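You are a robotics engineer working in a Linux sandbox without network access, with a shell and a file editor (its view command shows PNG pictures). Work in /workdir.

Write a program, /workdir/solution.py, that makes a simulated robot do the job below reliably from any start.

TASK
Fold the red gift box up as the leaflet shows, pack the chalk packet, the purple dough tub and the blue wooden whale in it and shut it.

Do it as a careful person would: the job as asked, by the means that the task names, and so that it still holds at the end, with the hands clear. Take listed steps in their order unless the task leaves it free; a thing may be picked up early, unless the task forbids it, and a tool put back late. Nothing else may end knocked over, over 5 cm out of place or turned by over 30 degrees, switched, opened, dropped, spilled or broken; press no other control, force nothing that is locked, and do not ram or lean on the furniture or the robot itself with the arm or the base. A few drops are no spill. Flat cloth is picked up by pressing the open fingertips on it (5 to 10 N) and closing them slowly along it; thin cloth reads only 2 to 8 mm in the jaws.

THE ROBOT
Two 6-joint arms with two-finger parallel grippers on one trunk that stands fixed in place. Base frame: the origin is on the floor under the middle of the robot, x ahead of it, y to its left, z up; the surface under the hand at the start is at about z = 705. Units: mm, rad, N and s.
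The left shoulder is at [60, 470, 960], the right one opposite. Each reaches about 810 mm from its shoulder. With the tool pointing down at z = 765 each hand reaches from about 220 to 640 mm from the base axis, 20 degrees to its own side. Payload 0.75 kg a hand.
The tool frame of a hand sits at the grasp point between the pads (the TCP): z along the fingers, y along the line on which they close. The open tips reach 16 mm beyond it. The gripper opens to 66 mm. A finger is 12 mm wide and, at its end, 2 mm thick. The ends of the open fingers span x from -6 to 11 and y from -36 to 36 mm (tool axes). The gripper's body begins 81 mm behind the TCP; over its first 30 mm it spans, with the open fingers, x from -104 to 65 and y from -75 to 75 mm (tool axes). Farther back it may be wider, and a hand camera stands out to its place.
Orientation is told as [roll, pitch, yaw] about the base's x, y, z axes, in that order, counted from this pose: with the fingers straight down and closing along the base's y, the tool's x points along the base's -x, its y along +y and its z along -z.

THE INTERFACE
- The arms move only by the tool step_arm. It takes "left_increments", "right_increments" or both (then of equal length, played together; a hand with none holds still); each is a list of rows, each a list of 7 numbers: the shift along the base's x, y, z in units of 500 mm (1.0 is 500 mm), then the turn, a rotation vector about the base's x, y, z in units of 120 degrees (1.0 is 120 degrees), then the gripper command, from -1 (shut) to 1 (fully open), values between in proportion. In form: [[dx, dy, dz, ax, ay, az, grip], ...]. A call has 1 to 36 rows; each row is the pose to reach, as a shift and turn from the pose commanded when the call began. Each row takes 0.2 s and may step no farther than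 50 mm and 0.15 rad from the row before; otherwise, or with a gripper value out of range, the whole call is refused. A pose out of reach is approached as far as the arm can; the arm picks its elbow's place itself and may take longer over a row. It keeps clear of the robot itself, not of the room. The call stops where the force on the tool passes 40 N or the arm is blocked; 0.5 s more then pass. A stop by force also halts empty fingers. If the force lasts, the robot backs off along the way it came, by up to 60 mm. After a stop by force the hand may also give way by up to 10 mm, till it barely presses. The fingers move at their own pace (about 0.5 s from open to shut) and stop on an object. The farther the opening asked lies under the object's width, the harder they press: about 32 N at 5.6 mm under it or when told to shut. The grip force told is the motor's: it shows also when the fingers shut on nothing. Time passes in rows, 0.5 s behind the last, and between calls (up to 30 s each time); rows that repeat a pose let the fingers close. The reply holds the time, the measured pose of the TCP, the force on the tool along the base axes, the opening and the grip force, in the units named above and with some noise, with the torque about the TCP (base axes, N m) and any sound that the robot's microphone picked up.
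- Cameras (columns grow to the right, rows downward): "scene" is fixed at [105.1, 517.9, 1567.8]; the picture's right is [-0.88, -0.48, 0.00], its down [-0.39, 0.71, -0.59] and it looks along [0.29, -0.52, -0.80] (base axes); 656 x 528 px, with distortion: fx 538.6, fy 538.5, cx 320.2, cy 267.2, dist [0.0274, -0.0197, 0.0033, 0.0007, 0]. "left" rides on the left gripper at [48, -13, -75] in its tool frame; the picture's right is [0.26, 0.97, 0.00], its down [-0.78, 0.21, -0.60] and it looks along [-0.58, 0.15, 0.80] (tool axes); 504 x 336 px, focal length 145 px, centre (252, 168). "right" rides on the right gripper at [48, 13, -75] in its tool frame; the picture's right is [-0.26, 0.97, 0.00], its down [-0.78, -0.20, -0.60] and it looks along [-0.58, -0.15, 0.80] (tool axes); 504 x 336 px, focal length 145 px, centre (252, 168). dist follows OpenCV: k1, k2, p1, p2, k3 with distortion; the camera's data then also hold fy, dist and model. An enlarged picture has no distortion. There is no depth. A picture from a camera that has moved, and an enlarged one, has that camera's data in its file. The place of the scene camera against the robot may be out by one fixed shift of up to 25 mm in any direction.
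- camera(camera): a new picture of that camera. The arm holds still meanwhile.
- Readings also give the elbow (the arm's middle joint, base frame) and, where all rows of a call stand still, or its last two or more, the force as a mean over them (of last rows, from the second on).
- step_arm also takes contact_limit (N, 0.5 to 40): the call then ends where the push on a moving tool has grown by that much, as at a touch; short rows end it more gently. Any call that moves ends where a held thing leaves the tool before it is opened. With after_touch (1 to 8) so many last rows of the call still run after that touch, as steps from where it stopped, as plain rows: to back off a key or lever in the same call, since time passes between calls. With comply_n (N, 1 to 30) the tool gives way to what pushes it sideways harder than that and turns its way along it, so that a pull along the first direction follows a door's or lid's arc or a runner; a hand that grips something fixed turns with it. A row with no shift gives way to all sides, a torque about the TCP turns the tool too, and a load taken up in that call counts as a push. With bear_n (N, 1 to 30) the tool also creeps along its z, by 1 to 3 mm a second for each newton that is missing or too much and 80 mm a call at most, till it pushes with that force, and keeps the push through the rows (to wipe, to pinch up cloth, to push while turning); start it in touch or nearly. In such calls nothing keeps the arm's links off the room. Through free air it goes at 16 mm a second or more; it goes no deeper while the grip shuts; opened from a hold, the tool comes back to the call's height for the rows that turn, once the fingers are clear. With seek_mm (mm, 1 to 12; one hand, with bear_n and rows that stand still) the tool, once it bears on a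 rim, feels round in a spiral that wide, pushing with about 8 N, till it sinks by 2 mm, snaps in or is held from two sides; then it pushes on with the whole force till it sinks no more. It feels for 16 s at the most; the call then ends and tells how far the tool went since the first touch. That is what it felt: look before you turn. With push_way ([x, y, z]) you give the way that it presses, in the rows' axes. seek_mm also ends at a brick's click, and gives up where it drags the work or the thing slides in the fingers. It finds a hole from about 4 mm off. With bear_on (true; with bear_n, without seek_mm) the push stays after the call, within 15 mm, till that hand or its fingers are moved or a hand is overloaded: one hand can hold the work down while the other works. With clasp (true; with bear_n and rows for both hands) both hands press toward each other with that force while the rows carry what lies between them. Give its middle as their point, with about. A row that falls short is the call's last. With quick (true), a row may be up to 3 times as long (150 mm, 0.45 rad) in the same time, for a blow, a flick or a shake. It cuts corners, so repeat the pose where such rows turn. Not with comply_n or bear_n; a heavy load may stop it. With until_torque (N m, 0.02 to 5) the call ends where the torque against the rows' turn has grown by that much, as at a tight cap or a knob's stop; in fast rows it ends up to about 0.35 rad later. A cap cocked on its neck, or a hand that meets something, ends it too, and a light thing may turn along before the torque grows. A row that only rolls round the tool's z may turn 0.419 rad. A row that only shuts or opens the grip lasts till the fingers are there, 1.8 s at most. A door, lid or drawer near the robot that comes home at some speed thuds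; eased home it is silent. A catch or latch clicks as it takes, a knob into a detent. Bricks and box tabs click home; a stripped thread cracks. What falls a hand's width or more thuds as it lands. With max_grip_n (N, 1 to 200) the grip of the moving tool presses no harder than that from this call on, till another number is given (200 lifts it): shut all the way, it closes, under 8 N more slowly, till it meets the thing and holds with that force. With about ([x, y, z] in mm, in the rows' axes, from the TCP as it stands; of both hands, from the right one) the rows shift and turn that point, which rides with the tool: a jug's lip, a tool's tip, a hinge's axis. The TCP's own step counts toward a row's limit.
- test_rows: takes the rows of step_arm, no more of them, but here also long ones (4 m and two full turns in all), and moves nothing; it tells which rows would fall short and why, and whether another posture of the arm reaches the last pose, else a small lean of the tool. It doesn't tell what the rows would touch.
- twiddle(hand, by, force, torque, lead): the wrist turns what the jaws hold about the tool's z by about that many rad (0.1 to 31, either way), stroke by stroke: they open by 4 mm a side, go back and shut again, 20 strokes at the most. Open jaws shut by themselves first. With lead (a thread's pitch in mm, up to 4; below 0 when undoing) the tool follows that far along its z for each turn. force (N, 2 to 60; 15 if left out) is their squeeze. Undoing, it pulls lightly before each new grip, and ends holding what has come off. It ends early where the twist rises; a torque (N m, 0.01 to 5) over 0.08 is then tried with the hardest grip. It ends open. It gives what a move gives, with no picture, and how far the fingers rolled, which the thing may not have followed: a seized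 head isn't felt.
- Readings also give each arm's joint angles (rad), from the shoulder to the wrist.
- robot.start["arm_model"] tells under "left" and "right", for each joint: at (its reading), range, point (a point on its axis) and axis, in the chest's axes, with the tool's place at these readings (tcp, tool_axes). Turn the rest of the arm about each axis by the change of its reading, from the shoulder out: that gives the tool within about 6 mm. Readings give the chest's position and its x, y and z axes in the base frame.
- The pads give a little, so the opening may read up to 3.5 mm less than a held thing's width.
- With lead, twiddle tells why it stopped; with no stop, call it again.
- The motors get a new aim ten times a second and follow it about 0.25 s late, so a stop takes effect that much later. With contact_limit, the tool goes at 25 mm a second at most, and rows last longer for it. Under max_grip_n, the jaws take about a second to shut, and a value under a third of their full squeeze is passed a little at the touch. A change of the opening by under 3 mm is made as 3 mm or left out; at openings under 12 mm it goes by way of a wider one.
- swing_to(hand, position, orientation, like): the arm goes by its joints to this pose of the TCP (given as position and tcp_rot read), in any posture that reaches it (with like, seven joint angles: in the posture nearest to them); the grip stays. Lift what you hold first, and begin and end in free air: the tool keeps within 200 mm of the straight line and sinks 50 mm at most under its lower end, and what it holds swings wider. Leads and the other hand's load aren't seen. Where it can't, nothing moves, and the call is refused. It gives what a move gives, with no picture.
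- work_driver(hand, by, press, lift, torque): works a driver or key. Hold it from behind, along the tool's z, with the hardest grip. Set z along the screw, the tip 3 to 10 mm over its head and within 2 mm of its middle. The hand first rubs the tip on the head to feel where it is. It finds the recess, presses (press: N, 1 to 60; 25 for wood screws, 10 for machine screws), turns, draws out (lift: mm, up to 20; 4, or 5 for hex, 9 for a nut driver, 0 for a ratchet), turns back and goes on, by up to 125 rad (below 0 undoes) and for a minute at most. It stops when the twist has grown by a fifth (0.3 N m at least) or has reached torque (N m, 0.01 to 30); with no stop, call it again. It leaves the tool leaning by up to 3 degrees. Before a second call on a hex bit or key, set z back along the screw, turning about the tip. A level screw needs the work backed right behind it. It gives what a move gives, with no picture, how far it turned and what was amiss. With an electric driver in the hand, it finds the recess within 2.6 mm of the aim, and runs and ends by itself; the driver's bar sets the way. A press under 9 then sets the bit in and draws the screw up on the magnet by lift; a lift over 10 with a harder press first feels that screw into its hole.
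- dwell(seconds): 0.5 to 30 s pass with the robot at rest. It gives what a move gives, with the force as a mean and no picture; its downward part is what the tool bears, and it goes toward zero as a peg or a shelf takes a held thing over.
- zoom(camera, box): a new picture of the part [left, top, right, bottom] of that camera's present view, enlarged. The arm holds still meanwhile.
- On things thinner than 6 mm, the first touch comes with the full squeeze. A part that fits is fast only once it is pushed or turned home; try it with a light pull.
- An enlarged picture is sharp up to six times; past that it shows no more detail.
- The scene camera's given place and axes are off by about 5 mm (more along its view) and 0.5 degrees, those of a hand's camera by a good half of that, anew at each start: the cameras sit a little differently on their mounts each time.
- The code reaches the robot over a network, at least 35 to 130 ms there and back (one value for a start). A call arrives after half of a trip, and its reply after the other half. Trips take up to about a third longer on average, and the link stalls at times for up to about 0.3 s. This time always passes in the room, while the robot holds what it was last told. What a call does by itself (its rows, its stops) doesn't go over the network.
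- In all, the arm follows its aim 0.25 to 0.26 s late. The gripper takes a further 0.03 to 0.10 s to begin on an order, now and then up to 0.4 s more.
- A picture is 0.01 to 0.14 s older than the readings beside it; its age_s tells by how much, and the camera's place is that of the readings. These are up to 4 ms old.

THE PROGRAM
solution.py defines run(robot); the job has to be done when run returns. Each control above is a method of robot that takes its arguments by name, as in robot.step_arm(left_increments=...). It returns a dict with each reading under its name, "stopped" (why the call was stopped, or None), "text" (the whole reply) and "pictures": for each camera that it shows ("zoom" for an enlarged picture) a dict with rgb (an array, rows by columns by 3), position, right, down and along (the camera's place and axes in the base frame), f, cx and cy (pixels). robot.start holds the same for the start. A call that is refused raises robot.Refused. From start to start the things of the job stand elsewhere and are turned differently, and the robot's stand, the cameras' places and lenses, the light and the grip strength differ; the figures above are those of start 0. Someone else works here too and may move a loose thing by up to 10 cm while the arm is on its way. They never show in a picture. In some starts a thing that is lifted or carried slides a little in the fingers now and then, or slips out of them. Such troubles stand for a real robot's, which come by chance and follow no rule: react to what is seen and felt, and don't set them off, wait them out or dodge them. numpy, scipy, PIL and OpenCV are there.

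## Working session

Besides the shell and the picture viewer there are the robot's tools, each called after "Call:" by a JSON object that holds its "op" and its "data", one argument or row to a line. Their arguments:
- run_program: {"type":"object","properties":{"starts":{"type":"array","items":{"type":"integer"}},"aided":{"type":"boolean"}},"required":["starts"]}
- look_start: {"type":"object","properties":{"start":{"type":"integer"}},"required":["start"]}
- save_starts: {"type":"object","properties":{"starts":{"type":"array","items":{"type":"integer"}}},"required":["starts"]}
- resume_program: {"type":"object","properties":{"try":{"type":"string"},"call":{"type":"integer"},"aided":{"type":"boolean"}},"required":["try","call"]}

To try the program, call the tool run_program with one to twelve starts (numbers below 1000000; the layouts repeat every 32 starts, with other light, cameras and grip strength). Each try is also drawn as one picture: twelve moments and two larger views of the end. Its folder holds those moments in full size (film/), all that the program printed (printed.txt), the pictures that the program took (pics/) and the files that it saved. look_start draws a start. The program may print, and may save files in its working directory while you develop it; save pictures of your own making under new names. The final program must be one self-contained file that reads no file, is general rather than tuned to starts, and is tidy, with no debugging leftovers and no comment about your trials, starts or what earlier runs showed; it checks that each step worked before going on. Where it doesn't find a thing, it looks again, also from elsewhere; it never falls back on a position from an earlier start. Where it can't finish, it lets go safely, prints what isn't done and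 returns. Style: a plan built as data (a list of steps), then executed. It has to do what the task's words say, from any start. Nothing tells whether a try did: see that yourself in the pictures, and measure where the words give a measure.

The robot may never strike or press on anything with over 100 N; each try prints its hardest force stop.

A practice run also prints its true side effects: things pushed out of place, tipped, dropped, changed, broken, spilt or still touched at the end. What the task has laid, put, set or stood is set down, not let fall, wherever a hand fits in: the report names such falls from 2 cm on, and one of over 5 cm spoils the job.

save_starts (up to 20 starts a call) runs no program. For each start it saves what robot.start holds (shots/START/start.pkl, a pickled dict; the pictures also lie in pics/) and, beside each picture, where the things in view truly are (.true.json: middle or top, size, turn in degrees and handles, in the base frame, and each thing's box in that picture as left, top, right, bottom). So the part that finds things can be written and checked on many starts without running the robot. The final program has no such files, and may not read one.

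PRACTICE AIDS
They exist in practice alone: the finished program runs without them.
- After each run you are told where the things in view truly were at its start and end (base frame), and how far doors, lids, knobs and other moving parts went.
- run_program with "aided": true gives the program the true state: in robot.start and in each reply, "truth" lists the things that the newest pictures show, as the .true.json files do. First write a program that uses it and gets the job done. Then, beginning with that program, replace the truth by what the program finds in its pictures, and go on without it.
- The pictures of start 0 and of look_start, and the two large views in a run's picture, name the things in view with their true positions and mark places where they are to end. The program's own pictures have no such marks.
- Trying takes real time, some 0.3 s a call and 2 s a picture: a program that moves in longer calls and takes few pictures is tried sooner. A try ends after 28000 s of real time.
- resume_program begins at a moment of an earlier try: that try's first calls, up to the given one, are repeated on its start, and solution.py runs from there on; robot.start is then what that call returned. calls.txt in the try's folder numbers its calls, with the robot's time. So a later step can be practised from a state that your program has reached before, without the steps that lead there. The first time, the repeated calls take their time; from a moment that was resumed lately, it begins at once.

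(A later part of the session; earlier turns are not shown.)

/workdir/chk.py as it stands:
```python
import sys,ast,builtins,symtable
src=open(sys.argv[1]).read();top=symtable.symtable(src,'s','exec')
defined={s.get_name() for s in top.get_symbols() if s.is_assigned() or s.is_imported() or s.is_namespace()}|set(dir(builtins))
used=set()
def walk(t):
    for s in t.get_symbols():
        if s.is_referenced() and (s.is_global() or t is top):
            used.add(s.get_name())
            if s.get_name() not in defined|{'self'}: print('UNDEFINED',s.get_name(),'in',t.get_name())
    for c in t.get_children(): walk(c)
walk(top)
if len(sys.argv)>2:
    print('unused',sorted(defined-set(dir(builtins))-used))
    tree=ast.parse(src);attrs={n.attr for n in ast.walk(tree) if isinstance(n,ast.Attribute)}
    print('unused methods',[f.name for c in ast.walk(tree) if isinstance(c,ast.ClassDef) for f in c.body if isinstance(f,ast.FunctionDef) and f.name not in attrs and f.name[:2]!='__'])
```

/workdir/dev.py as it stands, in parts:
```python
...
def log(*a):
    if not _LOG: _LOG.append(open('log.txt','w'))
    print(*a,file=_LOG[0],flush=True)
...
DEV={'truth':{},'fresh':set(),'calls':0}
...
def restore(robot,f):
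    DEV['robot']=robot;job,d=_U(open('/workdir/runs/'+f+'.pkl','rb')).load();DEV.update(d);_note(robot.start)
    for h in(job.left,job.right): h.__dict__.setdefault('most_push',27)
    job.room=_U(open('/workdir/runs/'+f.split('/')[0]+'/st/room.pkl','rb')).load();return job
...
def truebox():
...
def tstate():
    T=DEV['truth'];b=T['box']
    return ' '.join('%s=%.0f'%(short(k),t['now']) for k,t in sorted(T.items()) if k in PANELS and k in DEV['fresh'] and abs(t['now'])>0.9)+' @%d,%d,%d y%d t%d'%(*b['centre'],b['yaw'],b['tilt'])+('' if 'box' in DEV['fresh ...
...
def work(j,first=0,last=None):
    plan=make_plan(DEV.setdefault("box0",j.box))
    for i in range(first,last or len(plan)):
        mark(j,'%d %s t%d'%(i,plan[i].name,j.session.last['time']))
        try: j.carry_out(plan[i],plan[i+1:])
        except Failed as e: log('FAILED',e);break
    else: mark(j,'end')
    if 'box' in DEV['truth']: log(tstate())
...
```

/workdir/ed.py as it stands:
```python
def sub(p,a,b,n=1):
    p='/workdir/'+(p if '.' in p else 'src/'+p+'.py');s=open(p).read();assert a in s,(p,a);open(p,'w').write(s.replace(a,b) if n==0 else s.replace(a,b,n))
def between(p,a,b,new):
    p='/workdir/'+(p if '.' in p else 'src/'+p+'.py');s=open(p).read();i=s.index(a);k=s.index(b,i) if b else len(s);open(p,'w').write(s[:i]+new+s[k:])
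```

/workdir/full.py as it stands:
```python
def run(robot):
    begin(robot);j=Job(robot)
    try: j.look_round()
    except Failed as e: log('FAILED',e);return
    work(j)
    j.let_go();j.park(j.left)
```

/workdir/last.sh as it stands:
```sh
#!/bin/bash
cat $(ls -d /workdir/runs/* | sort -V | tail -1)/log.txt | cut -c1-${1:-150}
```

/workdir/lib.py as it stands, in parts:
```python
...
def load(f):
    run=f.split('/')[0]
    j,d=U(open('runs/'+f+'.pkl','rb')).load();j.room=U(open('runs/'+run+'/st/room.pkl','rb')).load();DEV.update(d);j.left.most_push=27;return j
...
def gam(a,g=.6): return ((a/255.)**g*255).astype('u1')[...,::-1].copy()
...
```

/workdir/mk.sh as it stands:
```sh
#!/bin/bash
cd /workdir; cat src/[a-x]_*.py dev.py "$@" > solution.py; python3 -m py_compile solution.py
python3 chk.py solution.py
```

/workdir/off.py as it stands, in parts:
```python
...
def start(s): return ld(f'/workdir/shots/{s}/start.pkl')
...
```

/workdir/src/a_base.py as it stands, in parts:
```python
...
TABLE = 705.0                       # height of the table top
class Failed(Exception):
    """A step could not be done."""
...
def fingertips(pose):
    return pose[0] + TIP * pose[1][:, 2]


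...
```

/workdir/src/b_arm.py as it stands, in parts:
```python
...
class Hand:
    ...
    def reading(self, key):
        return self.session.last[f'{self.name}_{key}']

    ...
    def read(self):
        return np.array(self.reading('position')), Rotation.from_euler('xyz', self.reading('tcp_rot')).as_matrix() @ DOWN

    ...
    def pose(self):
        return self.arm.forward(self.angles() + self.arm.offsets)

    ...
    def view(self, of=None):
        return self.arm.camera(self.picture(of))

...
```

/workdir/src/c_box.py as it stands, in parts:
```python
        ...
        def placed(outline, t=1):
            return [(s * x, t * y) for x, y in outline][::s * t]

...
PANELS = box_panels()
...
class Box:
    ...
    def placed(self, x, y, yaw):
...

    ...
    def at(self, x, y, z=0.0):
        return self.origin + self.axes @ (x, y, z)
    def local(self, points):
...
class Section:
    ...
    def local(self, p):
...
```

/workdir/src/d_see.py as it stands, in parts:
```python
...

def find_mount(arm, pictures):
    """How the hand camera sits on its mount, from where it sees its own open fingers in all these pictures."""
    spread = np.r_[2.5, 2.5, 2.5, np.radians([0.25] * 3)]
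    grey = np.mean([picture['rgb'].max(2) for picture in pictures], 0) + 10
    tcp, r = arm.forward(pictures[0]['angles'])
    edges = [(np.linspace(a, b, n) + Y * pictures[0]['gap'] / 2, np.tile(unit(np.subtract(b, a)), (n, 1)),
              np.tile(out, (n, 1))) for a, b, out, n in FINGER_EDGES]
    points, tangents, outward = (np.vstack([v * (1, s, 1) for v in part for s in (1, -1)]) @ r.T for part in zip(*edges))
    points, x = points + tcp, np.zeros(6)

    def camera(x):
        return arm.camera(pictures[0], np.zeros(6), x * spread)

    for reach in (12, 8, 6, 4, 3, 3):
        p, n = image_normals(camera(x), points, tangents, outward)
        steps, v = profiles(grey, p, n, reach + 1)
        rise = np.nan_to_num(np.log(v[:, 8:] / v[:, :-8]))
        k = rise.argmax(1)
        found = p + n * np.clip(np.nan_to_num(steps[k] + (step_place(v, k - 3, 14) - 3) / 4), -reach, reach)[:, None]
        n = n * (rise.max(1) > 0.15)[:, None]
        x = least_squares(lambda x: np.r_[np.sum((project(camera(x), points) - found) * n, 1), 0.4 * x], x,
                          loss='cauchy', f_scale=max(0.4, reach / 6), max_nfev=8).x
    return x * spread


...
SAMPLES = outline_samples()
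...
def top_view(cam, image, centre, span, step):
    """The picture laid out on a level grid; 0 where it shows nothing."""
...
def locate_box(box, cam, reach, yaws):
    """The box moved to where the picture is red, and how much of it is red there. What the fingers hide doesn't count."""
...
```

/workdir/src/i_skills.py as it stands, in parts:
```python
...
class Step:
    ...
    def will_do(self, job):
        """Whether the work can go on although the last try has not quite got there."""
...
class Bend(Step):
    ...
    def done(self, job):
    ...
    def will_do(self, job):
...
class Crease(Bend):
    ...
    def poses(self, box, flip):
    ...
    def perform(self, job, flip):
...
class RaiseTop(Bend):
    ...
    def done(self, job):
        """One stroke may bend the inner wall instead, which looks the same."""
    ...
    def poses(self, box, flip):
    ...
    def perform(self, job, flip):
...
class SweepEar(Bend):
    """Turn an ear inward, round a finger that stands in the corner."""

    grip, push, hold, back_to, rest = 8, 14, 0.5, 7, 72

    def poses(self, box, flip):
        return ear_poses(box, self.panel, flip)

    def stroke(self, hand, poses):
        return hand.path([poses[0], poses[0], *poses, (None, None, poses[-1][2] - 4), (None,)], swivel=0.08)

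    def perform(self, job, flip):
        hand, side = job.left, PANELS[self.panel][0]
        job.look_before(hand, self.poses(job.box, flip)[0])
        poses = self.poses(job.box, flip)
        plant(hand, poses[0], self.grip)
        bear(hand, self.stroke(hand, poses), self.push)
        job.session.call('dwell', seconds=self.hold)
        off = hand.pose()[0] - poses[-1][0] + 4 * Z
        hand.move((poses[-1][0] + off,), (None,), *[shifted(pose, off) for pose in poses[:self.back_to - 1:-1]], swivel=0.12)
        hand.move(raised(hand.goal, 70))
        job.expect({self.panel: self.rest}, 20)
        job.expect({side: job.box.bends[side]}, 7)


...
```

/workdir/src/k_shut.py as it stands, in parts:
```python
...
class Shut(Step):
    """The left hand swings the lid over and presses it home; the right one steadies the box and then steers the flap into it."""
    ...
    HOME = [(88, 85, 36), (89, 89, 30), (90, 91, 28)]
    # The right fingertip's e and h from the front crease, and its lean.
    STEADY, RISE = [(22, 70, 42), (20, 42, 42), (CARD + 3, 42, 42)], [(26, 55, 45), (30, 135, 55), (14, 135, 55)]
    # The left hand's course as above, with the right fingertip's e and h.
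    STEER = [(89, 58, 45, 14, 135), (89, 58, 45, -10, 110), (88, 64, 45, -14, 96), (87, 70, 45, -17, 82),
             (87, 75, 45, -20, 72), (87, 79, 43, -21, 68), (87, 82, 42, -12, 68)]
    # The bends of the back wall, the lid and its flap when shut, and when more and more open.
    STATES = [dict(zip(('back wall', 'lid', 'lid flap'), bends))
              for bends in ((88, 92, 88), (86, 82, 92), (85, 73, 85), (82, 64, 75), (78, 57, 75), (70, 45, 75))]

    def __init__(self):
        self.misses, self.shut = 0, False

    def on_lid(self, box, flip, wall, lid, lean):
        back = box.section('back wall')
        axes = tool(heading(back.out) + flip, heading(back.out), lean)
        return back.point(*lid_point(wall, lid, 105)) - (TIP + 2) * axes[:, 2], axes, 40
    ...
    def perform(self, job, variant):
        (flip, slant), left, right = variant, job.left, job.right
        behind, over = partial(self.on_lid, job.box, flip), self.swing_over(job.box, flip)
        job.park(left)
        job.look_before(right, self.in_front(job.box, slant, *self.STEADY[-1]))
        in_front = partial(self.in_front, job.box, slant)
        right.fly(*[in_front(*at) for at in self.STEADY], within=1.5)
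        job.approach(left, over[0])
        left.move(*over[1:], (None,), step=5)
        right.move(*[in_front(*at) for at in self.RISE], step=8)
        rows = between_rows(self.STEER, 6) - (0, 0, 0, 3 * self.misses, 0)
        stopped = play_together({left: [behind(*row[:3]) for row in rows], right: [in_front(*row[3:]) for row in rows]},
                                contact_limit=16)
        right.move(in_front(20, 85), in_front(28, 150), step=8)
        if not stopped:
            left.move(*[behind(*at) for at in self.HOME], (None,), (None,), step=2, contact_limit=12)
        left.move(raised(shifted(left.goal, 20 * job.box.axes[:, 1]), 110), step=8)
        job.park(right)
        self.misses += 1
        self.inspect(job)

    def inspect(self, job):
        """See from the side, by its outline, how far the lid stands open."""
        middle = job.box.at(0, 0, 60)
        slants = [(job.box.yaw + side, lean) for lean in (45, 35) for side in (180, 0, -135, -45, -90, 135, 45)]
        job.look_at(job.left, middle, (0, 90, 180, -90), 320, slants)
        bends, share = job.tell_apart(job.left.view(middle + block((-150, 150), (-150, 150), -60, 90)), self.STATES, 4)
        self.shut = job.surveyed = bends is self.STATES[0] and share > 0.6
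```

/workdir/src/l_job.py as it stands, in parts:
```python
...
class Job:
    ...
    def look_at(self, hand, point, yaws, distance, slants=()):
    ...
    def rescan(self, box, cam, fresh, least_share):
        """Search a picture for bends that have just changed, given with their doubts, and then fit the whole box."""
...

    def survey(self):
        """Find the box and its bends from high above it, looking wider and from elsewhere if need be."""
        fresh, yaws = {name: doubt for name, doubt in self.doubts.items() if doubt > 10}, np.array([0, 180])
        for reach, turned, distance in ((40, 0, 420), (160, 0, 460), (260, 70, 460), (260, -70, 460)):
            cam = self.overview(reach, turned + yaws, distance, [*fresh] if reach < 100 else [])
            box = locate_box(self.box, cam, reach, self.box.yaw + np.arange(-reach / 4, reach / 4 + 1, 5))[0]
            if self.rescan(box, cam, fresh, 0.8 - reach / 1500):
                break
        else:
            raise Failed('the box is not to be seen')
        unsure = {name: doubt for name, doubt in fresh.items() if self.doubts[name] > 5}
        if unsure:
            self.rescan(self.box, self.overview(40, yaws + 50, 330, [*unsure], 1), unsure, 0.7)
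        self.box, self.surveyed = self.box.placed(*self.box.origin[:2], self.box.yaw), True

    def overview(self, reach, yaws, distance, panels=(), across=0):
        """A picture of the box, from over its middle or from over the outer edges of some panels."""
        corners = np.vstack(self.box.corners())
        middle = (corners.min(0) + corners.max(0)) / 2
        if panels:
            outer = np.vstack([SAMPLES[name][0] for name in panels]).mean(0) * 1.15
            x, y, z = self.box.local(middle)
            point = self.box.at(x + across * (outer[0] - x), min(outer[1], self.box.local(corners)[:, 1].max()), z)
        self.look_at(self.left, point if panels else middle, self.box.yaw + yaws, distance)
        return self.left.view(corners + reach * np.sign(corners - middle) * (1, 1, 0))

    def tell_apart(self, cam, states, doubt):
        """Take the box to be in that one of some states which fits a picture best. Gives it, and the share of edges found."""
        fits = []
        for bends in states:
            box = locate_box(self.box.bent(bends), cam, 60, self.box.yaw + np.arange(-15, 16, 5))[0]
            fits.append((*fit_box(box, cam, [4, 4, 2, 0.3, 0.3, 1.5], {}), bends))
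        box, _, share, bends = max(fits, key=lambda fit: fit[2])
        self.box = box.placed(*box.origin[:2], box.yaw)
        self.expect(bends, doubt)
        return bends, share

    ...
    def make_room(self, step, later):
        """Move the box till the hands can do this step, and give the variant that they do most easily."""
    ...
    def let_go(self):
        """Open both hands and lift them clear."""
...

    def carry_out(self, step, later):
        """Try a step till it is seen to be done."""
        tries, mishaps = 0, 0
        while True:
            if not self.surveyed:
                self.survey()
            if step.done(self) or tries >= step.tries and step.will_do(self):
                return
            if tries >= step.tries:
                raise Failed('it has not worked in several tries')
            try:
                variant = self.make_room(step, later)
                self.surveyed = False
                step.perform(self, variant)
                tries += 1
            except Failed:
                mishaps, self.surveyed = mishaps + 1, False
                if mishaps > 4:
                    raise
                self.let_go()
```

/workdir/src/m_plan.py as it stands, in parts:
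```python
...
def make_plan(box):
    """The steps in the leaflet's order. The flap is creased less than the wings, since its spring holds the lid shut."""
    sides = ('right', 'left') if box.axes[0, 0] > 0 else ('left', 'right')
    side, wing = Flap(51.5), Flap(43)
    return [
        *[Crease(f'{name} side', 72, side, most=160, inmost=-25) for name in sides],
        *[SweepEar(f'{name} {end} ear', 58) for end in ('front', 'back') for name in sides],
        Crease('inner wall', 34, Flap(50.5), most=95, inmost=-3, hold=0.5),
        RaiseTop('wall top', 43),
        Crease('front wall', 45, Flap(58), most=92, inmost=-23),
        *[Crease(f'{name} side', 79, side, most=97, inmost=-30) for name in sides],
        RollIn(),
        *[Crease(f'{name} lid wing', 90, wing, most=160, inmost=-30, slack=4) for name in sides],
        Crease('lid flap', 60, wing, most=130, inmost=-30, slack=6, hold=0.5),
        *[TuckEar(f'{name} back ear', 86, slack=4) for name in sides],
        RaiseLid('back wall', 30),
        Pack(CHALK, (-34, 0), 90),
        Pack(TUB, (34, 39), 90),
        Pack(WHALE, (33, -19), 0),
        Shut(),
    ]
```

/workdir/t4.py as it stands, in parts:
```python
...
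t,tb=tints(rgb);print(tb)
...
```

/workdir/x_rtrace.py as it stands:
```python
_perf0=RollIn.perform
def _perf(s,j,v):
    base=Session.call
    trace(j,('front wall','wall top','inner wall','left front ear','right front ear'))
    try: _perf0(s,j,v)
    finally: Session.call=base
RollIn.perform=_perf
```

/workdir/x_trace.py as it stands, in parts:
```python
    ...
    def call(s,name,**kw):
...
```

```bash
cd /workdir && cat src/e_room.py src/h_place.py; ls shots | tr '\n' ' '
```

```text
# ---------------------------------------------------------------- seeing the presents and the room

def colours(rgb):
    """Which pixels show what colour, judged against the table top so that the light and the camera don't matter."""
    level = 100 * np.log(cv2.GaussianBlur(rgb.astype('f4'), (0, 0), 0.7) + 3)
    tint = np.stack([level[..., 0] - level[..., 1], level[..., 2] - level[..., 1], level.max(-1)], -1)
    usual = np.array([12, -46, 480])
    table = np.median(np.vstack([tint[(np.abs(tint - usual) < (20, 25, 100)).all(-1)], usual]), 0)
    r, b, light = np.moveaxis(tint - table, -1, 0)
    return dict(lit=light > -75, wood=(np.abs(r) < 18) & (np.abs(b) < 24) & (light > -120), red=redness(rgb) > 0.2,
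                purple=(r > 12) & (b > 68), blue=(r < -35) & (b > 55), green=(r < -35) & (b < 40),
                white=(np.abs(r + 8) < 18) & (np.abs(b - 42) < 28) & ((b + light / 2 > 32) | (b > 20) & (light > -25)))


def prism(outline, low, high):
    return np.array([(x, y, z) for x, y in outline for z in (low, high)], float)


def block(x, y, low, high):
    return prism([(a, b) for a in x for b in y], low, high)


class Present:
    """A thing to be packed. It is gripped across its y, at a point on its x."""

    def __init__(self, name, solids, paint, symmetry, grip_at, width):
        self.name, self.solids, self.paint, self.symmetry = name, solids, paint, symmetry
        self.grip_at, self.width = grip_at, width

    def find(self, cam, centre, reach, allowed=None):
        """Its place and yaw, or None if it doesn't show within reach of centre."""
        masks = colours(cam['rgb'])
        score = np.select([masks[name] for name in (*self.paint, 'wood', 'red')], [*self.paint.values(), -0.7, -0.2], 0)
        place, yaw, apart = locate(cam, score, self.solids, centre, reach, np.arange(0, self.symmetry, 10), 3, 9, allowed)
        yaws = yaw + np.arange(-8, 9) * 1.5 if self.symmetry > 10 else [0]
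        place, yaw, cover = locate(cam, score, self.solids, place, 8, yaws, 0.7, rim=3)
        return (place, yaw) if min(apart, cover) > 0.25 else None

    def corners(self, place, yaw):
        return np.vstack(self.solids) @ turn(Z, yaw).T + place

    def distance(self, points, place, yaw):
        """About how far the points are from it."""
        own, corners = (points - place) @ turn(Z, yaw), np.vstack(self.solids)
        return np.linalg.norm(own - np.clip(own, corners.min(0) * (1, 1, 0), corners.max(0)), axis=-1)


CHALK = Present('chalk packet', [block((-42.5, 42.5), (-25, 25), 0, 20)], dict(white=1, green=1, blue=0.2), 180, 0, 50)
TUB = Present('purple dough tub', [prism([24.5 * toward(a)[:2] for a in range(0, 360, 15)], 25, 30)],
              dict(purple=1, white=0), 10, 0, 49)
WHALE = Present('blue wooden whale',
                [prism([(-35, -14), (-30, -19), (16, -18), (30, 2), (14, 0), (-4, 18), (-30, 18), (-35, 12)], 0, 20),
                 prism([(20, 2), (30, 2), (35, 12), (20, 16)], 0, 20)], dict(blue=1), 360, -17, 37)
TRAY = np.array([80.0, 135.0, 14.0])    # half its width and length, and its height
TRAY_FLOOR = 5.0


def find_tray(cam, near):
    """The tray's middle and yaw, from the light line of its rim."""
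    grey = np.log(cam['rgb'].sum(2) + 30.0)
    ridge = np.clip(grey - cv2.GaussianBlur(grey, (0, 0), cam['f'] / 80), -0.2, 0.2) * colours(cam['rgb'])['wood']
    (x, y, z), w = TRAY, 3
    rim = [block((s * x, s * (x - w)), (-y, y), z, z) for s in (1, -1)] + [block((-x, x), (s * y, s * (y - w)), z, z) for s in (1, -1)]
    return locate(cam, ridge, rim, np.r_[near[:2], TABLE], 110, np.arange(0, 180, 2), 2)[:2]


class Room:
    """How far each place is from what stands round the work, and where the table can be relied on."""

    CENTRE, SPAN, CELL = np.array([500, 200, TABLE]), 700, 7
    SLOPE = 2.2     # what stands on the table is taken to rise away from the robot as steeply as the leaflet

    def __init__(self, cams, blank, tray):
        cells = level_grid(self.CENTRE, self.SPAN, self.CELL)
        self.corner, self.tray = cells[0, 0], tray
        self.tray_corners = block((-TRAY[0], TRAY[0]), (-TRAY[1], TRAY[1]), 0, 0) @ turn(Z, tray[1]).T + tray[0]
        self.front = min(self.tray_corners[:, 0].min() - 10, blank.corners(['floor'])[0][:, 0].min())
        free, seen = blank.distance(cells) < 10, np.zeros(cells.shape[:2], bool)
        for cam in cams:
            masks = colours(cam['rgb'])
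            steep = np.linalg.norm((cells - cam['position'])[..., :2], axis=-1) < 1.5 * (cam['position'][2] - TABLE)
            free |= steep & (top_view(cam, masks['wood'], self.CENTRE, self.SPAN, self.CELL) > 0.9)
            seen |= steep & (top_view(cam, masks['lit'], self.CENTRE, self.SPAN, self.CELL) > 0.9)
        standing = seen & ~free & ~self.in_tray(cells, 15) & (cells[..., 0] > self.front + 60)
        height = 40.0 * binary_opening(standing, np.ones((3, 3)))
        for i in range(1, len(cells)):
            before = maximum_filter1d(height[i - 1], 3 if i % 3 == 0 else 1)
            height[i] = np.maximum(height[i], (before + self.SLOPE * self.CELL) * (before > 0))
        levels = np.arange(0, 330, self.CELL)
        free = levels >= np.maximum(np.minimum(height, 270), 36 * self.in_tray(cells))[..., None]
        free &= (levels >= 145) | (cells[..., :1] > np.where(levels < 35, 90, 185))     # the robot's own platform
        self.clear = distance_transform_edt(free, self.CELL) - distance_transform_edt(~free, self.CELL)

    def in_tray(self, points, margin=0.0):
        return (np.abs((points - self.tray[0]) @ turn(Z, self.tray[1]))[..., :2] < TRAY[:2] + margin).all(-1)

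    def is_open(self, points):
        """Whether nothing but the tray or the box stood at these places."""
        return self.clearance(points * (1, 1, 0) + (TABLE + 30 + 35 * self.in_tray(points, 30))[..., None] * Z) > 18

    def clearance(self, points):
        index = np.moveaxis((points - self.corner) / self.CELL, -1, 0)
        return map_coordinates(self.clear, index, order=1, mode='nearest') - self.CELL / 2

# ---------------------------------------------------------------- where the box must stand for a step

def both_sides(points):
    return np.array([(x, side * y, z) for x, y, z in points for side in (1, -1)], float)


# Points on the outside of an open hand, in tool axes.
FINGERS = both_sides([(2, 36, 16), (15, 55, -30), (-15, 55, -30)])
BODY = both_sides([(0, 62, -55), (18, 76, -72), (-18, 76, -72), (0, 76, -98), (0, 30, -72), (64, 28, -71), (64, 28, -93),
                   (-75, 24, -95), (-115, 24, -95), (-115, 24, -135), (35, 35, -200), (-35, 35, -200)])


def on_hand(points, p, r):
    return p[..., None, :] + points @ np.swapaxes(r, -1, -2)


def is_clear(room, pose):
    """Whether an open hand has room at a pose, as far as is known."""
    return room is None or room.clearance(on_hand(np.vstack([FINGERS, BODY]), *pose[:2])).min() > 15


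def stacked(poses):
    return np.array([pose[0] for pose in poses]), np.array([pose[1] for pose in poses])


def ease_of(hand, room, p, r):
    """How easily a hand follows paths that run along the last axis: 0 is at the limit of its reach or room, 1 is at ease."""
    on_table = np.where(p[..., 2] < TABLE + 30, p[..., 0] - room.front, np.inf).min(-1)
    clear = room.clearance(on_hand(np.vstack([FINGERS, BODY]), p, r)).min((-1, -2))
    return np.min([hand.arm.margins(p, r) / 0.2, clear / 25, on_table / 20], 0)


class Places:
    """A grid of places (x, y, yaw) to which the box could be moved, with the one where it stands."""

    STRIDE = np.array([20, 20, 15])

    def __init__(self, box, room, may_turn):
        self.box, self.room = box, room
        here = np.array([*box.origin[:2], box.yaw])
        low = np.minimum(np.ceil(((230, -60) - here[:2]) / self.STRIDE[:2]), 0).astype(int)
        high = np.maximum(((600, 620) - here[:2]) // self.STRIDE[:2], 0).astype(int)
        grid = np.mgrid[low[0]:high[0] + 1, low[1]:high[1] + 1, :24 if may_turn else 1]
        self.shape = grid.shape[1:]
        self.all = here + grid.reshape(3, -1).T * self.STRIDE
        self.here = np.ravel_multi_index((*-low, 0), self.shape)
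        self.turns = Rotation.from_euler('z', self.all[:, 2:] - box.yaw, degrees=True).as_matrix()

    def carried(self, points, which):
        """Where points that go with the box would be at these places."""
        origins = np.c_[self.all[which, :2], np.full(len(which), self.box.origin[2])]
        return (points - self.box.origin) @ np.swapaxes(self.turns[which], 1, 2) + origins[:, None]

    def seen_from(self, points, which):
        """Where fixed points would be against the box as it stands, were it at these places."""
        origins = np.c_[self.all[which, :2], np.full(len(which), self.box.origin[2])]
        return (points - origins[:, None]) @ self.turns[which] + self.box.origin

    def ease(self, tracks, which, moving=()):
        """How easily the hands follow their tracks, which go with the box, at these places."""
        eases = []
        for hand, poses in tracks.items():
            p, r = stacked(poses[:-1:max(1, len(poses) // 5)] + poses[-1:])
            eases.append(np.minimum(ease_of(hand, self.room, self.carried(p, which), self.turns[which, None] @ r),
                                    self.box.distance(on_hand(BODY, p, r), moving).min() / 8))
        return np.min(eases, 0)

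    def crowding(self):
        """By how much (mm) the box comes too near to other things, and to the table's edge, at each place."""
        which, frames = np.arange(len(self.all)), self.box.frames()
        outline = np.vstack(self.box.corners() + [SAMPLES[name][0][4::12] @ frames[name][0].T + frames[name][1] for name in PANELS])
        middles = self.carried(np.array([self.box.origin, self.box.at(0, 90)]), which)
        corners = self.carried(self.box.corners(['floor'])[0], which)
        return np.maximum(0, [32 - self.room.clearance(self.carried(outline, which)).min(1),
                              np.maximum(self.room.front + 85 - middles[..., 0].min(1),
                                         (self.room.front + 10 - corners[..., 0].min(1)) / 4)])

    def costs(self, toll):
        """The cost of the cheapest way to each place, given the toll for passing each."""
        lengths = np.linalg.norm(np.mgrid[-1:2, -1:2, -1:2], axis=0)
        cost = np.full(self.shape, np.inf)
        cost.flat[self.here] = 0
        for _ in range(60):
            fenced = np.pad(cost, ((1, 1), (1, 1), (0, 0)), constant_values=np.inf)
            nearest = grey_erosion(fenced, structure=-lengths, mode='wrap')[1:-1, 1:-1]
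            cost = np.minimum(cost, nearest + toll.reshape(self.shape))
        return cost.ravel()

    def route(self, cost, to):
        """The cheapest way from here to a place, as a list of places."""
        route = [to]
        while route[0] != self.here:
            apart = self.all - self.all[route[0]]
            apart = np.c_[apart[:, :2], wrap(apart[:, 2])] / self.STRIDE
            near = np.flatnonzero((np.abs(apart).max(1) < 1.5) & (cost < cost[route[0]]))
            route.insert(0, near[np.argmin(cost[near] + np.linalg.norm(apart[near], axis=1))])
        return route


def find_route(box, room, handles, may_turn, wants):
    """A way for the box to a place that suits the first of the wants, and those after it too if possible.

    The handles are the ways to take hold of it; each want rates places."""
    places = Places(box, room, may_turn)
    near, over = places.crowding()
    crowding = near / 8 + over / 3
    toll = np.where((near <= max(10, near[places.here])) & (over <= max(70, over[places.here])), crowding, np.inf)
    which = np.flatnonzero(np.isfinite(toll))
    held = np.max([places.ease(tracks, which) for tracks in handles], 0)
    toll[which] += np.where(held > min(0.3, held[which == places.here][0] - 0.1), 3 * np.maximum(0, 1 - held), np.inf)
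    cost = places.costs(toll)
    which = np.flatnonzero(np.isfinite(cost))
    worth, lasting = -cost[which] / 60 - crowding[which] / 4, 1.0
    for index, want in enumerate(wants):
        ease = want(places, which).max(0)
        if index == 0:
            worth += 12 * np.minimum(ease, 0.6) + 3 * np.minimum(ease, 1.3)
        else:
            lasting = np.minimum(lasting, np.clip(ease - 0.4, 0, 0.8))
            worth += 0.5 * lasting
        keep = np.argsort(-worth)[:500]
        which, worth, lasting = which[keep], worth[keep], np.broadcast_to(lasting, ease.shape)[keep]
    return places.all[places.route(cost, which[0])]

0 1 10 11 12 13 14 15 16 17 18 19 2 20 21 22 23 24 25 26 27 28 29 3 30 31 4 5 6 7 8 9 
```

```bash
cd /workdir && cat > /tmp/v.py <<'E'
exec(open('lib.py').read())
ims=[]
for s in range(32):
    st=pickle.load(open('shots/%d/start.pkl'%s,'rb'));cam=st['pictures']['scene']
    c=np.array([500,600,TABLE])
    im=np.dstack([top_view(cam,cam['rgb'][...,k],c,450,6) for k in range(3)]).astype('u1')
    im=gam(im,.8)
    for y in(600,700,800,900): cv2.line(im,(int((y-150)/6),0),(int((y-150)/6),8),(255,0,0),1)
    im=im[::-1,::-1].copy();cv2.putText(im,str(s),(2,12),0,.45,(0,255,255),1);ims.append(im[15:])
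    cv2.putText(ims[-1],str(s),(2,12),0,.45,(0,255,255),1)
cv2.imwrite('v.png',np.vstack([np.hstack(ims[i:i+8]) for i in range(0,32,8)]))
E
python3 /tmp/v.py
```

```text
(no output)
```

View /workdir/v.png

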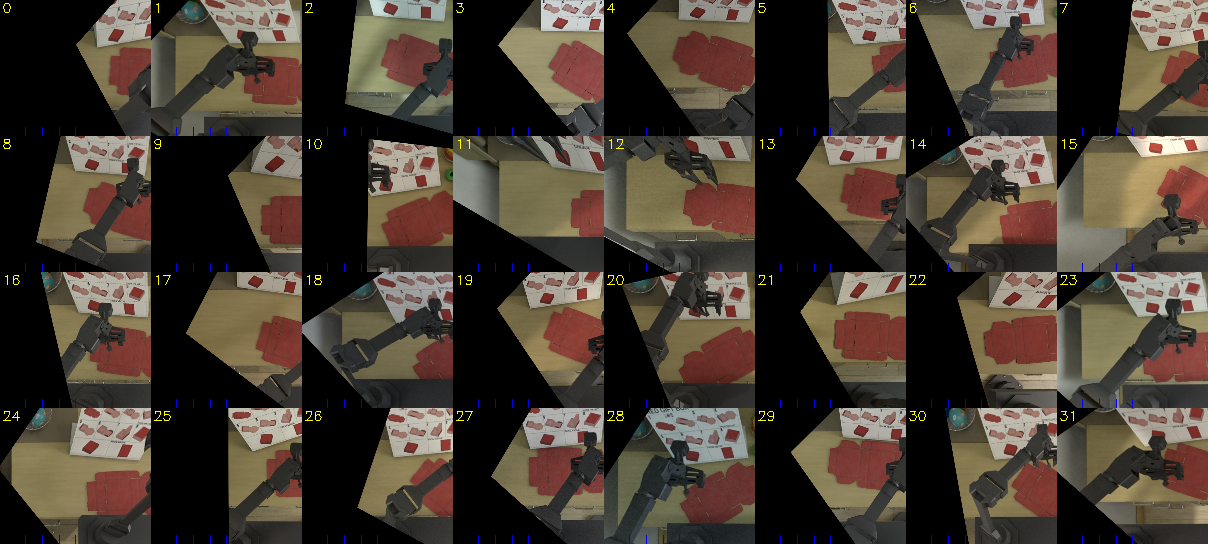

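```bash
cd /workdir && cat > /tmp/e.py <<'E'
exec(open('ed.py').read())
sub('e_room','''    SLOPE = 2.2 ''','''    LEFT = 740      # the table can be relied on up to this y
    SLOPE = 2.2 ''')
sub('h_place','''np.where(p[..., 2] < TABLE + 30, p[..., 0] - room.front, np.inf).min(-1)''','''np.where(p[..., 2] < TABLE + 30, np.minimum(p[..., 0] - room.front, room.LEFT - p[..., 1]), np.inf).min(-1)''')
sub('h_place','''    STRIDE = np.array([20, 20, 15])
''','''    STRIDE = np.array([20, 20, 15])
    EFFORT = np.array([1, 1, 3])    # of one stride each way
''')
sub('h_place','''np.linalg.norm(np.mgrid[-1:2, -1:2, -1:2], axis=0)''','''np.linalg.norm(np.moveaxis(np.mgrid[-1:2, -1:2, -1:2], 0, -1) * self.EFFORT, axis=-1)''')
sub('h_place','''np.linalg.norm(apart[near], axis=1)''','''np.linalg.norm(apart[near] * self.EFFORT, axis=1)''')
between('l_job','    def survey(self):','    def tell_apart(','''    def survey(self):
        """Find the box and its bends from high above it, looking wider and from elsewhere if need be."""
        fresh, yaws = {name: doubt for name, doubt in self.doubts.items() if doubt > 10}, np.array([0, 180])
        for reach, swivel, turned, distance in ((40, 10, 0, 420), (160, 40, 0, 460), (260, 180, 70, 460), (260, 180, -70, 460)):
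            cam = self.overview(reach, turned + yaws, distance, [*fresh] if reach < 100 else [])
            box = locate_box(self.box, cam, reach, self.box.yaw + np.arange(-swivel, swivel + 1, 5))[0]
            if self.rescan(box, cam, fresh, 0.8 - reach / 1500):
                break
        else:
            raise Failed('the box is not to be seen')
        # Seen from over the box's middle, a low panel at its side looks like a flat one.
        unsure = {name: doubt for name, doubt in fresh.items()
                  if self.doubts[name] > 5 or reach > 100 or PANELS[name][2][0] and self.box.bends[name] < 60}
        if unsure:
            self.rescan(self.box, self.overview(40, yaws + 50, 330, [*unsure], 1), unsure, 0.7)
        self.box, self.surveyed = self.box.placed(*self.box.origin[:2], self.box.yaw), True

    def overview(self, reach, yaws, distance, panels=(), across=0):
        """A picture of the box, from over its middle or from beyond the outer edges of some panels."""
        corners = np.vstack(self.box.corners())
        middle = (corners.min(0) + corners.max(0)) / 2
        if panels:
            outer = np.mean([SAMPLES[name][0].mean(0) + 60 * PANELS[name][2] for name in panels], 0)
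            x, y, z = self.box.local(middle)
            point = self.box.at(x + across * (outer[0] - x), min(outer[1], self.box.local(corners)[:, 1].max() + 30), z)
        self.look_at(self.left, point if panels else middle, self.box.yaw + yaws, distance)
        return self.left.view(corners + reach * np.sign(corners - middle) * (1, 1, 0))

''')
sub('m_plan',"wing, most=130, inmost=-30, slack=6","wing, most=118, inmost=-30, slack=6")
E
python3 /tmp/e.py; grep -A12 "== mark 188" runs/110_start1/log.txt | cut -c1-160; sed -n '188,205p' runs/110_start1/calls.txt | cut -c1-170
```

```text
== mark 188 3 fold the right front ear t379
 try 1 ease 2.4
  l 191 0.78  444,269/174 [ 6 -1 -2] 
  S 206 0.05 REJECT 444,269/174 [150  28  -2] rs=84/84 rfe=72/28 
  S 209 0.19 REJECT 444,269/174 [150  28  -2] rs=84/84 rfe=72/28 
  S 212 0.53 REJECT 444,269/174 [150  28  -2] rs=84/84 rfe=72/28 
  S 215 0.37 REJECT 444,269/174 [150  28  -2] rs=84/84 rfe=72/28 
FAILED the box is not to be seen
lfe=74 ls=74 rfe=28 rs=84 @294,242,707 y90 t0
 MISHAP 215 None
188 379.1 s zoom
189 381.1 s swing_to
190 382.1 s dwell
191 382.1 s camera
192 384.0 s step_arm
193 384.9 s step_arm
194 385.9 s step_arm
195 386.9 s step_arm
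196 387.8 s step_arm
197 390.0 s step_arm
198 401.1 s step_arm
199 402.2 s dwell
200 408.4 s step_arm
201 409.6 s step_arm
202 410.4 s step_arm
203 411.5 s step_arm
204 413.2 s swing_to
205 414.2 s dwell
```

```bash
cd /workdir && cat > x_ear.py <<'E'
_bear0=bear
def bear(hand,poses,force,**o):
    if not DEV.get('split'): return _bear0(hand,poses,force,**o)
    B=DEV['B']
    for i in range(0,len(poses),DEV['split']):
        _bear0(hand,poses[i:i+DEV['split']],force,**o);T=DEV['truth'];p,R=hand.pose();t=fingertips((p,R));tb=truebox()
        tips=[tb.local(t+s*R[:,1]*hand.gap/2) for s in(1,-1)]
        log(DEV['calls'],*tips,'gap %.0f/%.0f sq %.0f'%(hand.gap,hand.goal[2],hand.squeeze),np.round(hand.reading('ft_force')),tstate())
E
cat > r.py <<'E'
def run(robot):
    j=restore(robot,'110_start1/st/188');DEV['split']=4;DEV['B']=j.box;log(j.box.bends)
    SweepEar.tries=1
    work(j,3,4)
E
./mk.sh x_ear.py r.py
```

```text
(no output)
```

Call:
{"op": "resume_program", "data": {
  "try": "110_start1",
  "call": 188,
  "aided": true
}}

```text
start 1: the program ran to its end; ended at 410 s after 25 calls; force stops 0; side effects: none; picture: runs/115_start1/film.png
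truly, at the start (base frame, mm): red gift box middle [394.0, 283.0, 706.0], turned 177.0 degrees; chalk packet middle [470.0, -182.0, 720.0], turned -91.0 degrees; red gift box inside top [394.0, 281.0, 708.0], turned 177.0 degrees; purple dough tub middle [384.0, -182.0, 725.0], turned -96.0 degrees; blue wooden whale middle [303.0, -158.0, 720.0], turned -104.0 degrees; red gift box lid flap middle [379.0, -8.0, 706.0], turned to 0.0 degrees (shut 90.0, open 0.0); tray of presents middle [385.0, -172.0, 712.0], turned -96.0 degrees; red gift box back wall middle [389.0, 181.0, 706.0], turned to -0.0 degrees (shut 90.0, open 0.0); red gift box lid middle [384.0, 84.0, 706.0], turned to 0.0 degrees (shut 90.0, open 0.0); red gift box right back ear middle [272.0, 187.0, 706.0], turned to 0.0 degrees (shut 90.0, open 0.0); red gift box right lid wing middle [277.0, 86.0, 706.0], turned to 0.0 degrees (shut 90.0, open 0.0); red gift box right side middle [277.0, 289.0, 706.0], turned to 0.0 degrees (shut 90.0, open 0.0); red gift box left back ear middle [505.0, 175.0, 706.0], turned to 0.0 degrees (shut 90.0, open 0.0); red gift box left lid wing middle [490.0, 75.0, 706.0], turned to 0.0 degrees (shut 90.0, open 0.0); red gift box left side middle [511.0, 277.0, 706.0], turned to 0.0 degrees (shut 90.0, open 0.0); red gift box front wall middle [399.0, 385.0, 706.0], turned to -0.0 degrees (shut 90.0, open 0.0)
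truly, at the end (base frame, mm): red gift box middle [409.0, 241.0, 706.0], turned 161.0 degrees; chalk packet middle [470.0, -182.0, 720.0], turned -91.0 degrees; red gift box inside top [409.0, 239.0, 708.0], turned 161.0 degrees; purple dough tub middle [384.0, -182.0, 725.0], turned -96.0 degrees; blue wooden whale middle [303.0, -158.0, 720.0], turned -104.0 degrees; red gift box right front ear middle [371.0, 340.0, 736.0], turned to 72.4 degrees (shut 90.0, open 0.0); red gift box inner wall middle [461.0, 392.0, 707.0], turned to -0.0 degrees (shut 90.0, open 0.0); red gift box left front ear middle [503.0, 295.0, 739.0], turned to 73.9 degrees (shut 90.0, open 0.0); red gift box wall top middle [451.0, 365.0, 707.0], turned to 0.8 degrees (shut 90.0, open 0.0); glockenspiel mallet middle [512.0, -420.0, 713.0], turned -90.0 degrees; red gift box front wall middle [442.0, 338.0, 707.0], turned to 0.0 degrees (shut 90.0, open 0.0); red gift box right side middle [319.0, 272.0, 732.0], turned to 80.8 degrees (shut 90.0, open 0.0); sponge middle [535.0, -635.0, 721.0]; gift box leaflet middle [714.0, 347.0, 838.0], turned -89.0 degrees; red gift box left side middle [503.0, 209.0, 731.0], turned to 73.5 degrees (shut 90.0, open 0.0); toy glockenspiel middle [600.0, -420.0, 718.0], turned -90.0 degrees
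truly, parts that move: red gift box lid flap turns from 90 (shut) to 0 (open) degrees: 0 at the start, 0 to 0 on the way, 0 at the end; red gift box back wall turns from 90 (shut) to 0 (open) degrees: -0 at the start, -0.6 to 0.1 on the way, -0 at the end; red gift box lid turns from 90 (shut) to 0 (open) degrees: 0 at the start, -0.1 to 0.2 on the way, -0 at the end; red gift box right back ear turns from 90 (shut) to 0 (open) degrees: 0 at the start, -15.7 to 0.1 on the way, -3.7 at the end; red gift box right lid wing turns from 90 (shut) to 0 (open) degrees: 0 at the start, 0 to 0.2 on the way, 0.2 at the end; red gift box right side turns from 90 (shut) to 0 (open) degrees: 0 at the start, 0 to 142 on the way, 80.8 at the end; red gift box left back ear turns from 90 (shut) to 0 (open) degrees: 0 at the start, -9.6 to 0.1 on the way, -0.2 at the end; red gift box left lid wing turns from 90 (shut) to 0 (open) degrees: 0 at the start, 0 to 0.1 on the way, 0.1 at the end
```

```bash
cd /workdir && ./last.sh 170
```

```text
{'floor': 0.0, 'front wall': 0.0, 'wall top': 0.0, 'inner wall': 0.0, 'back wall': 0.0, 'lid': 0.0, 'lid flap': 0.0, 'right side': np.float64(83.9788608688132), 'right fr
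== mark 188 3 fold the right front ear t379
 try 1 ease 2.4
  l 191 0.78  443,269/174 [ 6 -1 -2] 
198 [108.3 -97.3   9.4] [ 69.3 -44.    5.4] gap 66/65 sq 1 [2. 0. 7.] lfe=74 ls=74 rbe=-4 rs=84 @438,271,706 y175 t0
199 [  88.9 -102.6    9.1] [ 68.9 -43.9   5.3] gap 62/61 sq 3 [-2. -2. 16.] lfe=74 ls=74 rbe=-4 rfe=17 rs=96 @438,271,706 y175 t0
200 [  86.2 -101.2    9.1] [ 68.9 -45.    5.4] gap 59/56 sq 9 [-3.  2. 16.] lfe=74 ls=74 rbe=-4 rfe=22 rs=95 @431,261,707 y166 t0
201 [ 83.2 -99.    8.8] [ 69.9 -46.2   5.4] gap 54/50 sq 4 [-0. -0. 10.] lfe=74 ls=74 rbe=-4 rfe=32 rs=94 @420,251,706 y158 t0
202 [ 69.2 -86.5   8. ] [ 69.6 -46.6   5.3] gap 40/39 sq 0 [ 2.  1. 13.] lfe=74 ls=74 rbe=-4 rfe=71 rs=90 @420,251,706 y157 t0
203 [ 63.2 -66.    6.9] [ 69.6 -45.9   5.4] gap 21/19 sq 0 [3. 1. 6.] lfe=74 ls=74 rbe=-4 rfe=109 rs=82 @419,252,706 y157 t0
204 [ 65.3 -57.2   6.3] [ 69.3 -46.    5.4] gap 12/4 sq 8 [ 5. -0. 13.] lfe=74 ls=74 rbe=-4 rfe=133 rs=81 @419,252,706 y157 t0
  call 206 step_arm row 3 the held thing left the tool; C=M 
  S 213 0.96  408,241/160 [-1  0 -2] rs=81/81 rfe=73/72 lfe=81/74 
== mark 213 end
lfe=74 ls=74 rfe=72 rs=81 @409,241,706 y161 t0
```

```bash
cd /workdir && cat > /tmp/e.py <<'E'
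exec(open('ed.py').read())
sub('i_skills','grip, push, hold, back_to, rest = 8, 14, 0.5, 7, 72','grip, push, hold, back_to, rest = 12, 19, 0.5, 7, 72')
sub('k_shut','''step=2, contact_limit=12)
''','''step=2, contact_limit=12)
            for _ in range(3):
                job.session.call('dwell', seconds=30)       # creases that are held lose some of their spring
''')
sub('k_shut','(78, 57, 75), (70, 45, 75))]','(78, 57, 75), (70, 45, 75),\n                            (52, 52, 80))]')
E
python3 /tmp/e.py; grep -A8 "== mark 990" runs/110_start14/log.txt | cut -c1-160;  cat > r.py <<'E'
def run(robot):
    j=restore(robot,'110_start14/st/990')
    Shut.tries=2
    work(j,21,22)
E
./mk.sh r.py
```

```text
== mark 990 21 shut the lid t2031
 move [350. 208. -27.] [350. 208. -12.] 2
  l 994 0.99  350,207/-27 [-5  1 -1] 
  S 1008 0.98  353,207/-10 [-6  2  0] 
 try (0, 0) ease 1.3
  l 1013 0.85  357,210/-10 [-2  5  0] 
 told 0 0.65 bw=50 fw=90 iw=98 lbe=88 lfe=90 llw=96 ls=90 l=52 lf=85 rlw=96 wt=82 @360,202,706 y-11 t0
 inspect 1033 0.65 0.46 0.29 0.11 0.11 0.17 True bw=50 fw=90 iw=98 lbe=88 lfe=90 llw=96 ls=90 l=52 lf=85 rlw=96 wt=82 @360,202,706 y-11 t0
== mark 1033 end
```

Call:
{"op": "resume_program", "data": {
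  "try": "110_start14",
  "call": 990,
  "aided": true
}}

```text
start 14: the program ran to its end; ended at 2205 s after 45 calls; force stops 0; side effects: none; picture: runs/116_start14/film.png
truly, at the start (base frame, mm): red gift box middle [320.0, 302.0, 706.0], turned -171.0 degrees; chalk packet middle [424.0, -116.0, 720.0], turned -79.0 degrees; red gift box inside top [320.0, 300.0, 708.0], turned -171.0 degrees; purple dough tub middle [339.0, -135.0, 725.0], turned -84.0 degrees; blue wooden whale middle [255.0, -128.0, 720.0], turned -92.0 degrees; red gift box lid flap middle [364.0, 13.0, 706.0], turned to 0.0 degrees (shut 90.0, open 0.0); tray of presents middle [338.0, -125.0, 712.0], turned -84.0 degrees; red gift box left side middle [436.0, 319.0, 706.0], turned to 0.0 degrees (shut 90.0, open 0.0); red gift box front wall middle [304.0, 403.0, 706.0], turned to -0.0 degrees (shut 90.0, open 0.0); red gift box lid middle [350.0, 105.0, 706.0], turned to 0.0 degrees (shut 90.0, open 0.0); red gift box back wall middle [335.0, 201.0, 706.0], turned to -0.0 degrees (shut 90.0, open 0.0); red gift box wall top middle [300.0, 431.0, 706.0], turned to -0.0 degrees (shut 90.0, open 0.0); red gift box right lid wing middle [245.0, 86.0, 706.0], turned to 0.0 degrees (shut 90.0, open 0.0); red gift box left front ear middle [420.0, 421.0, 706.0], turned to -0.0 degrees (shut 90.0, open 0.0); red gift box left back ear middle [451.0, 219.0, 706.0], turned to 0.0 degrees (shut 90.0, open 0.0); red gift box right side middle [204.0, 284.0, 706.0], turned to 0.0 degrees (shut 90.0, open 0.0)
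truly, at the end (base frame, mm): red gift box middle [357.0, 202.0, 706.0], turned -13.0 degrees; chalk packet middle [322.0, 210.0, 718.0], turned -104.0 degrees; red gift box inside top [357.0, 204.0, 708.0], turned -13.0 degrees; purple dough tub middle [400.0, 235.0, 723.0], turned 52.0 degrees; blue wooden whale middle [381.0, 174.0, 718.0], turned -11.0 degrees; red gift box left lid wing middle [275.0, 225.0, 741.0], turned to 96.0 degrees (shut 90.0, open 0.0); red gift box left side middle [268.0, 223.0, 732.0], turned to 89.6 degrees (shut 90.0, open 0.0); red gift box lid middle [359.0, 209.0, 761.0], turned to 90.0 degrees (shut 90.0, open 0.0); red gift box wall top middle [340.0, 130.0, 758.0], turned to 81.5 degrees (shut 90.0, open 0.0); red gift box lid flap middle [342.0, 139.0, 743.0], turned to 89.2 degrees (shut 90.0, open 0.0); red gift box inner wall middle [341.0, 134.0, 733.0], turned to 97.6 degrees (shut 90.0, open 0.0); red gift box back wall middle [375.0, 278.0, 732.0], turned to 87.4 degrees (shut 90.0, open 0.0); red gift box front wall middle [339.0, 127.0, 732.0], turned to 89.5 degrees (shut 90.0, open 0.0); red gift box right back ear middle [435.0, 259.0, 732.0], turned to 89.4 degrees (shut 90.0, open 0.0); red gift box right side middle [446.0, 181.0, 732.0], turned to 89.6 degrees (shut 90.0, open 0.0); sponge middle [485.0, -585.0, 721.0]
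truly, parts that move: red gift box lid flap turns from 90 (shut) to 0 (open) degrees: 0 at the start, 0 to 152 on the way, 89.2 at the end; red gift box left side turns from 90 (shut) to 0 (open) degrees: 0 at the start, 0 to 146.2 on the way, 89.6 at the end; red gift box front wall turns from 90 (shut) to 0 (open) degrees: -0 at the start, -0.2 to 98.5 on the way, 89.5 at the end; red gift box lid turns from 90 (shut) to 0 (open) degrees: 0 at the start, -0.3 to 92.1 on the way, 90 at the end; red gift box back wall turns from 90 (shut) to 0 (open) degrees: -0 at the start, -1.2 to 90.5 on the way, 87.4 at the end; red gift box wall top turns from 90 (shut) to 0 (open) degrees: -0 at the start, -0.2 to 91 on the way, 81.5 at the end; red gift box right lid wing turns from 90 (shut) to 0 (open) degrees: 0 at the start, 0 to 161 on the way, 96.3 at the end; red gift box left front ear turns from 90 (shut) to 0 (open) degrees: -0 at the start, -23.5 to 127.7 on the way, 89.6 at the end
```

```bash
cd /workdir && ./last.sh 190
```

```text
== mark 990 21 shut the lid t2031
 move [350. 208. -27.] [350. 208. -12.] 2
  l 994 0.95  350,207/-27 [-5  1 -1] 
  S 1004 0.99  350,206/-12 [-6  2  0] 
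 try (0, 0) ease 1.3
  l 1009 0.85  353,209/-12 [-2  5  0] 
 told 0 0.98 bw=87 fw=90 iw=98 lbe=89 lfe=90 llw=96 ls=90 l=90 lf=89 rbe=89 wt=82 @357,202,706 y-13 t0
 inspect 1035 0.98 0.86 0.71 0.67 0.68 0.51 0.38 True bw=87 fw=90 iw=98 lbe=89 lfe=90 llw=96 ls=90 l=90 lf=89 rbe=89 wt=82 @357,202,706 y-13 t0
== mark 1035 end
bw=87 fw=90 iw=98 lbe=89 lfe=90 llw=96 ls=90 l=90 lf=89 rbe=89 wt=82 @357,202,706 y-13 t0
```

```bash
cd /workdir && cat > /tmp/e.py <<'E'
exec(open('ed.py').read())
sub('k_shut','share > 0.6','share > 0.7')
s=open('src/l_job.py').read()
i=s.index('    def carry_out(')
s=s[:i]+'''    def carry_out(self, step, later):
        """Try a step till it is seen to be done."""
        tries, mishaps, trouble = 0, 0, Failed('it has not worked in several tries')
        while True:
            if not self.surveyed:
                self.survey()
            spent = tries >= step.tries or mishaps > 4
            if step.done(self) or spent and step.will_do(self):
                return
            if spent:
                raise trouble
            try:
                variant = self.make_room(step, later)
                self.surveyed = False
                step.perform(self, variant)
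                tries += 1
            except Failed as why:
                mishaps, trouble, self.surveyed = mishaps + 1, why, False
                self.let_go()

'''
open('src/l_job.py','w').write(s)
E
python3 /tmp/e.py; ./mk.sh x_trace.py x_rtrace.py full.py
```

```text
(no output)
```

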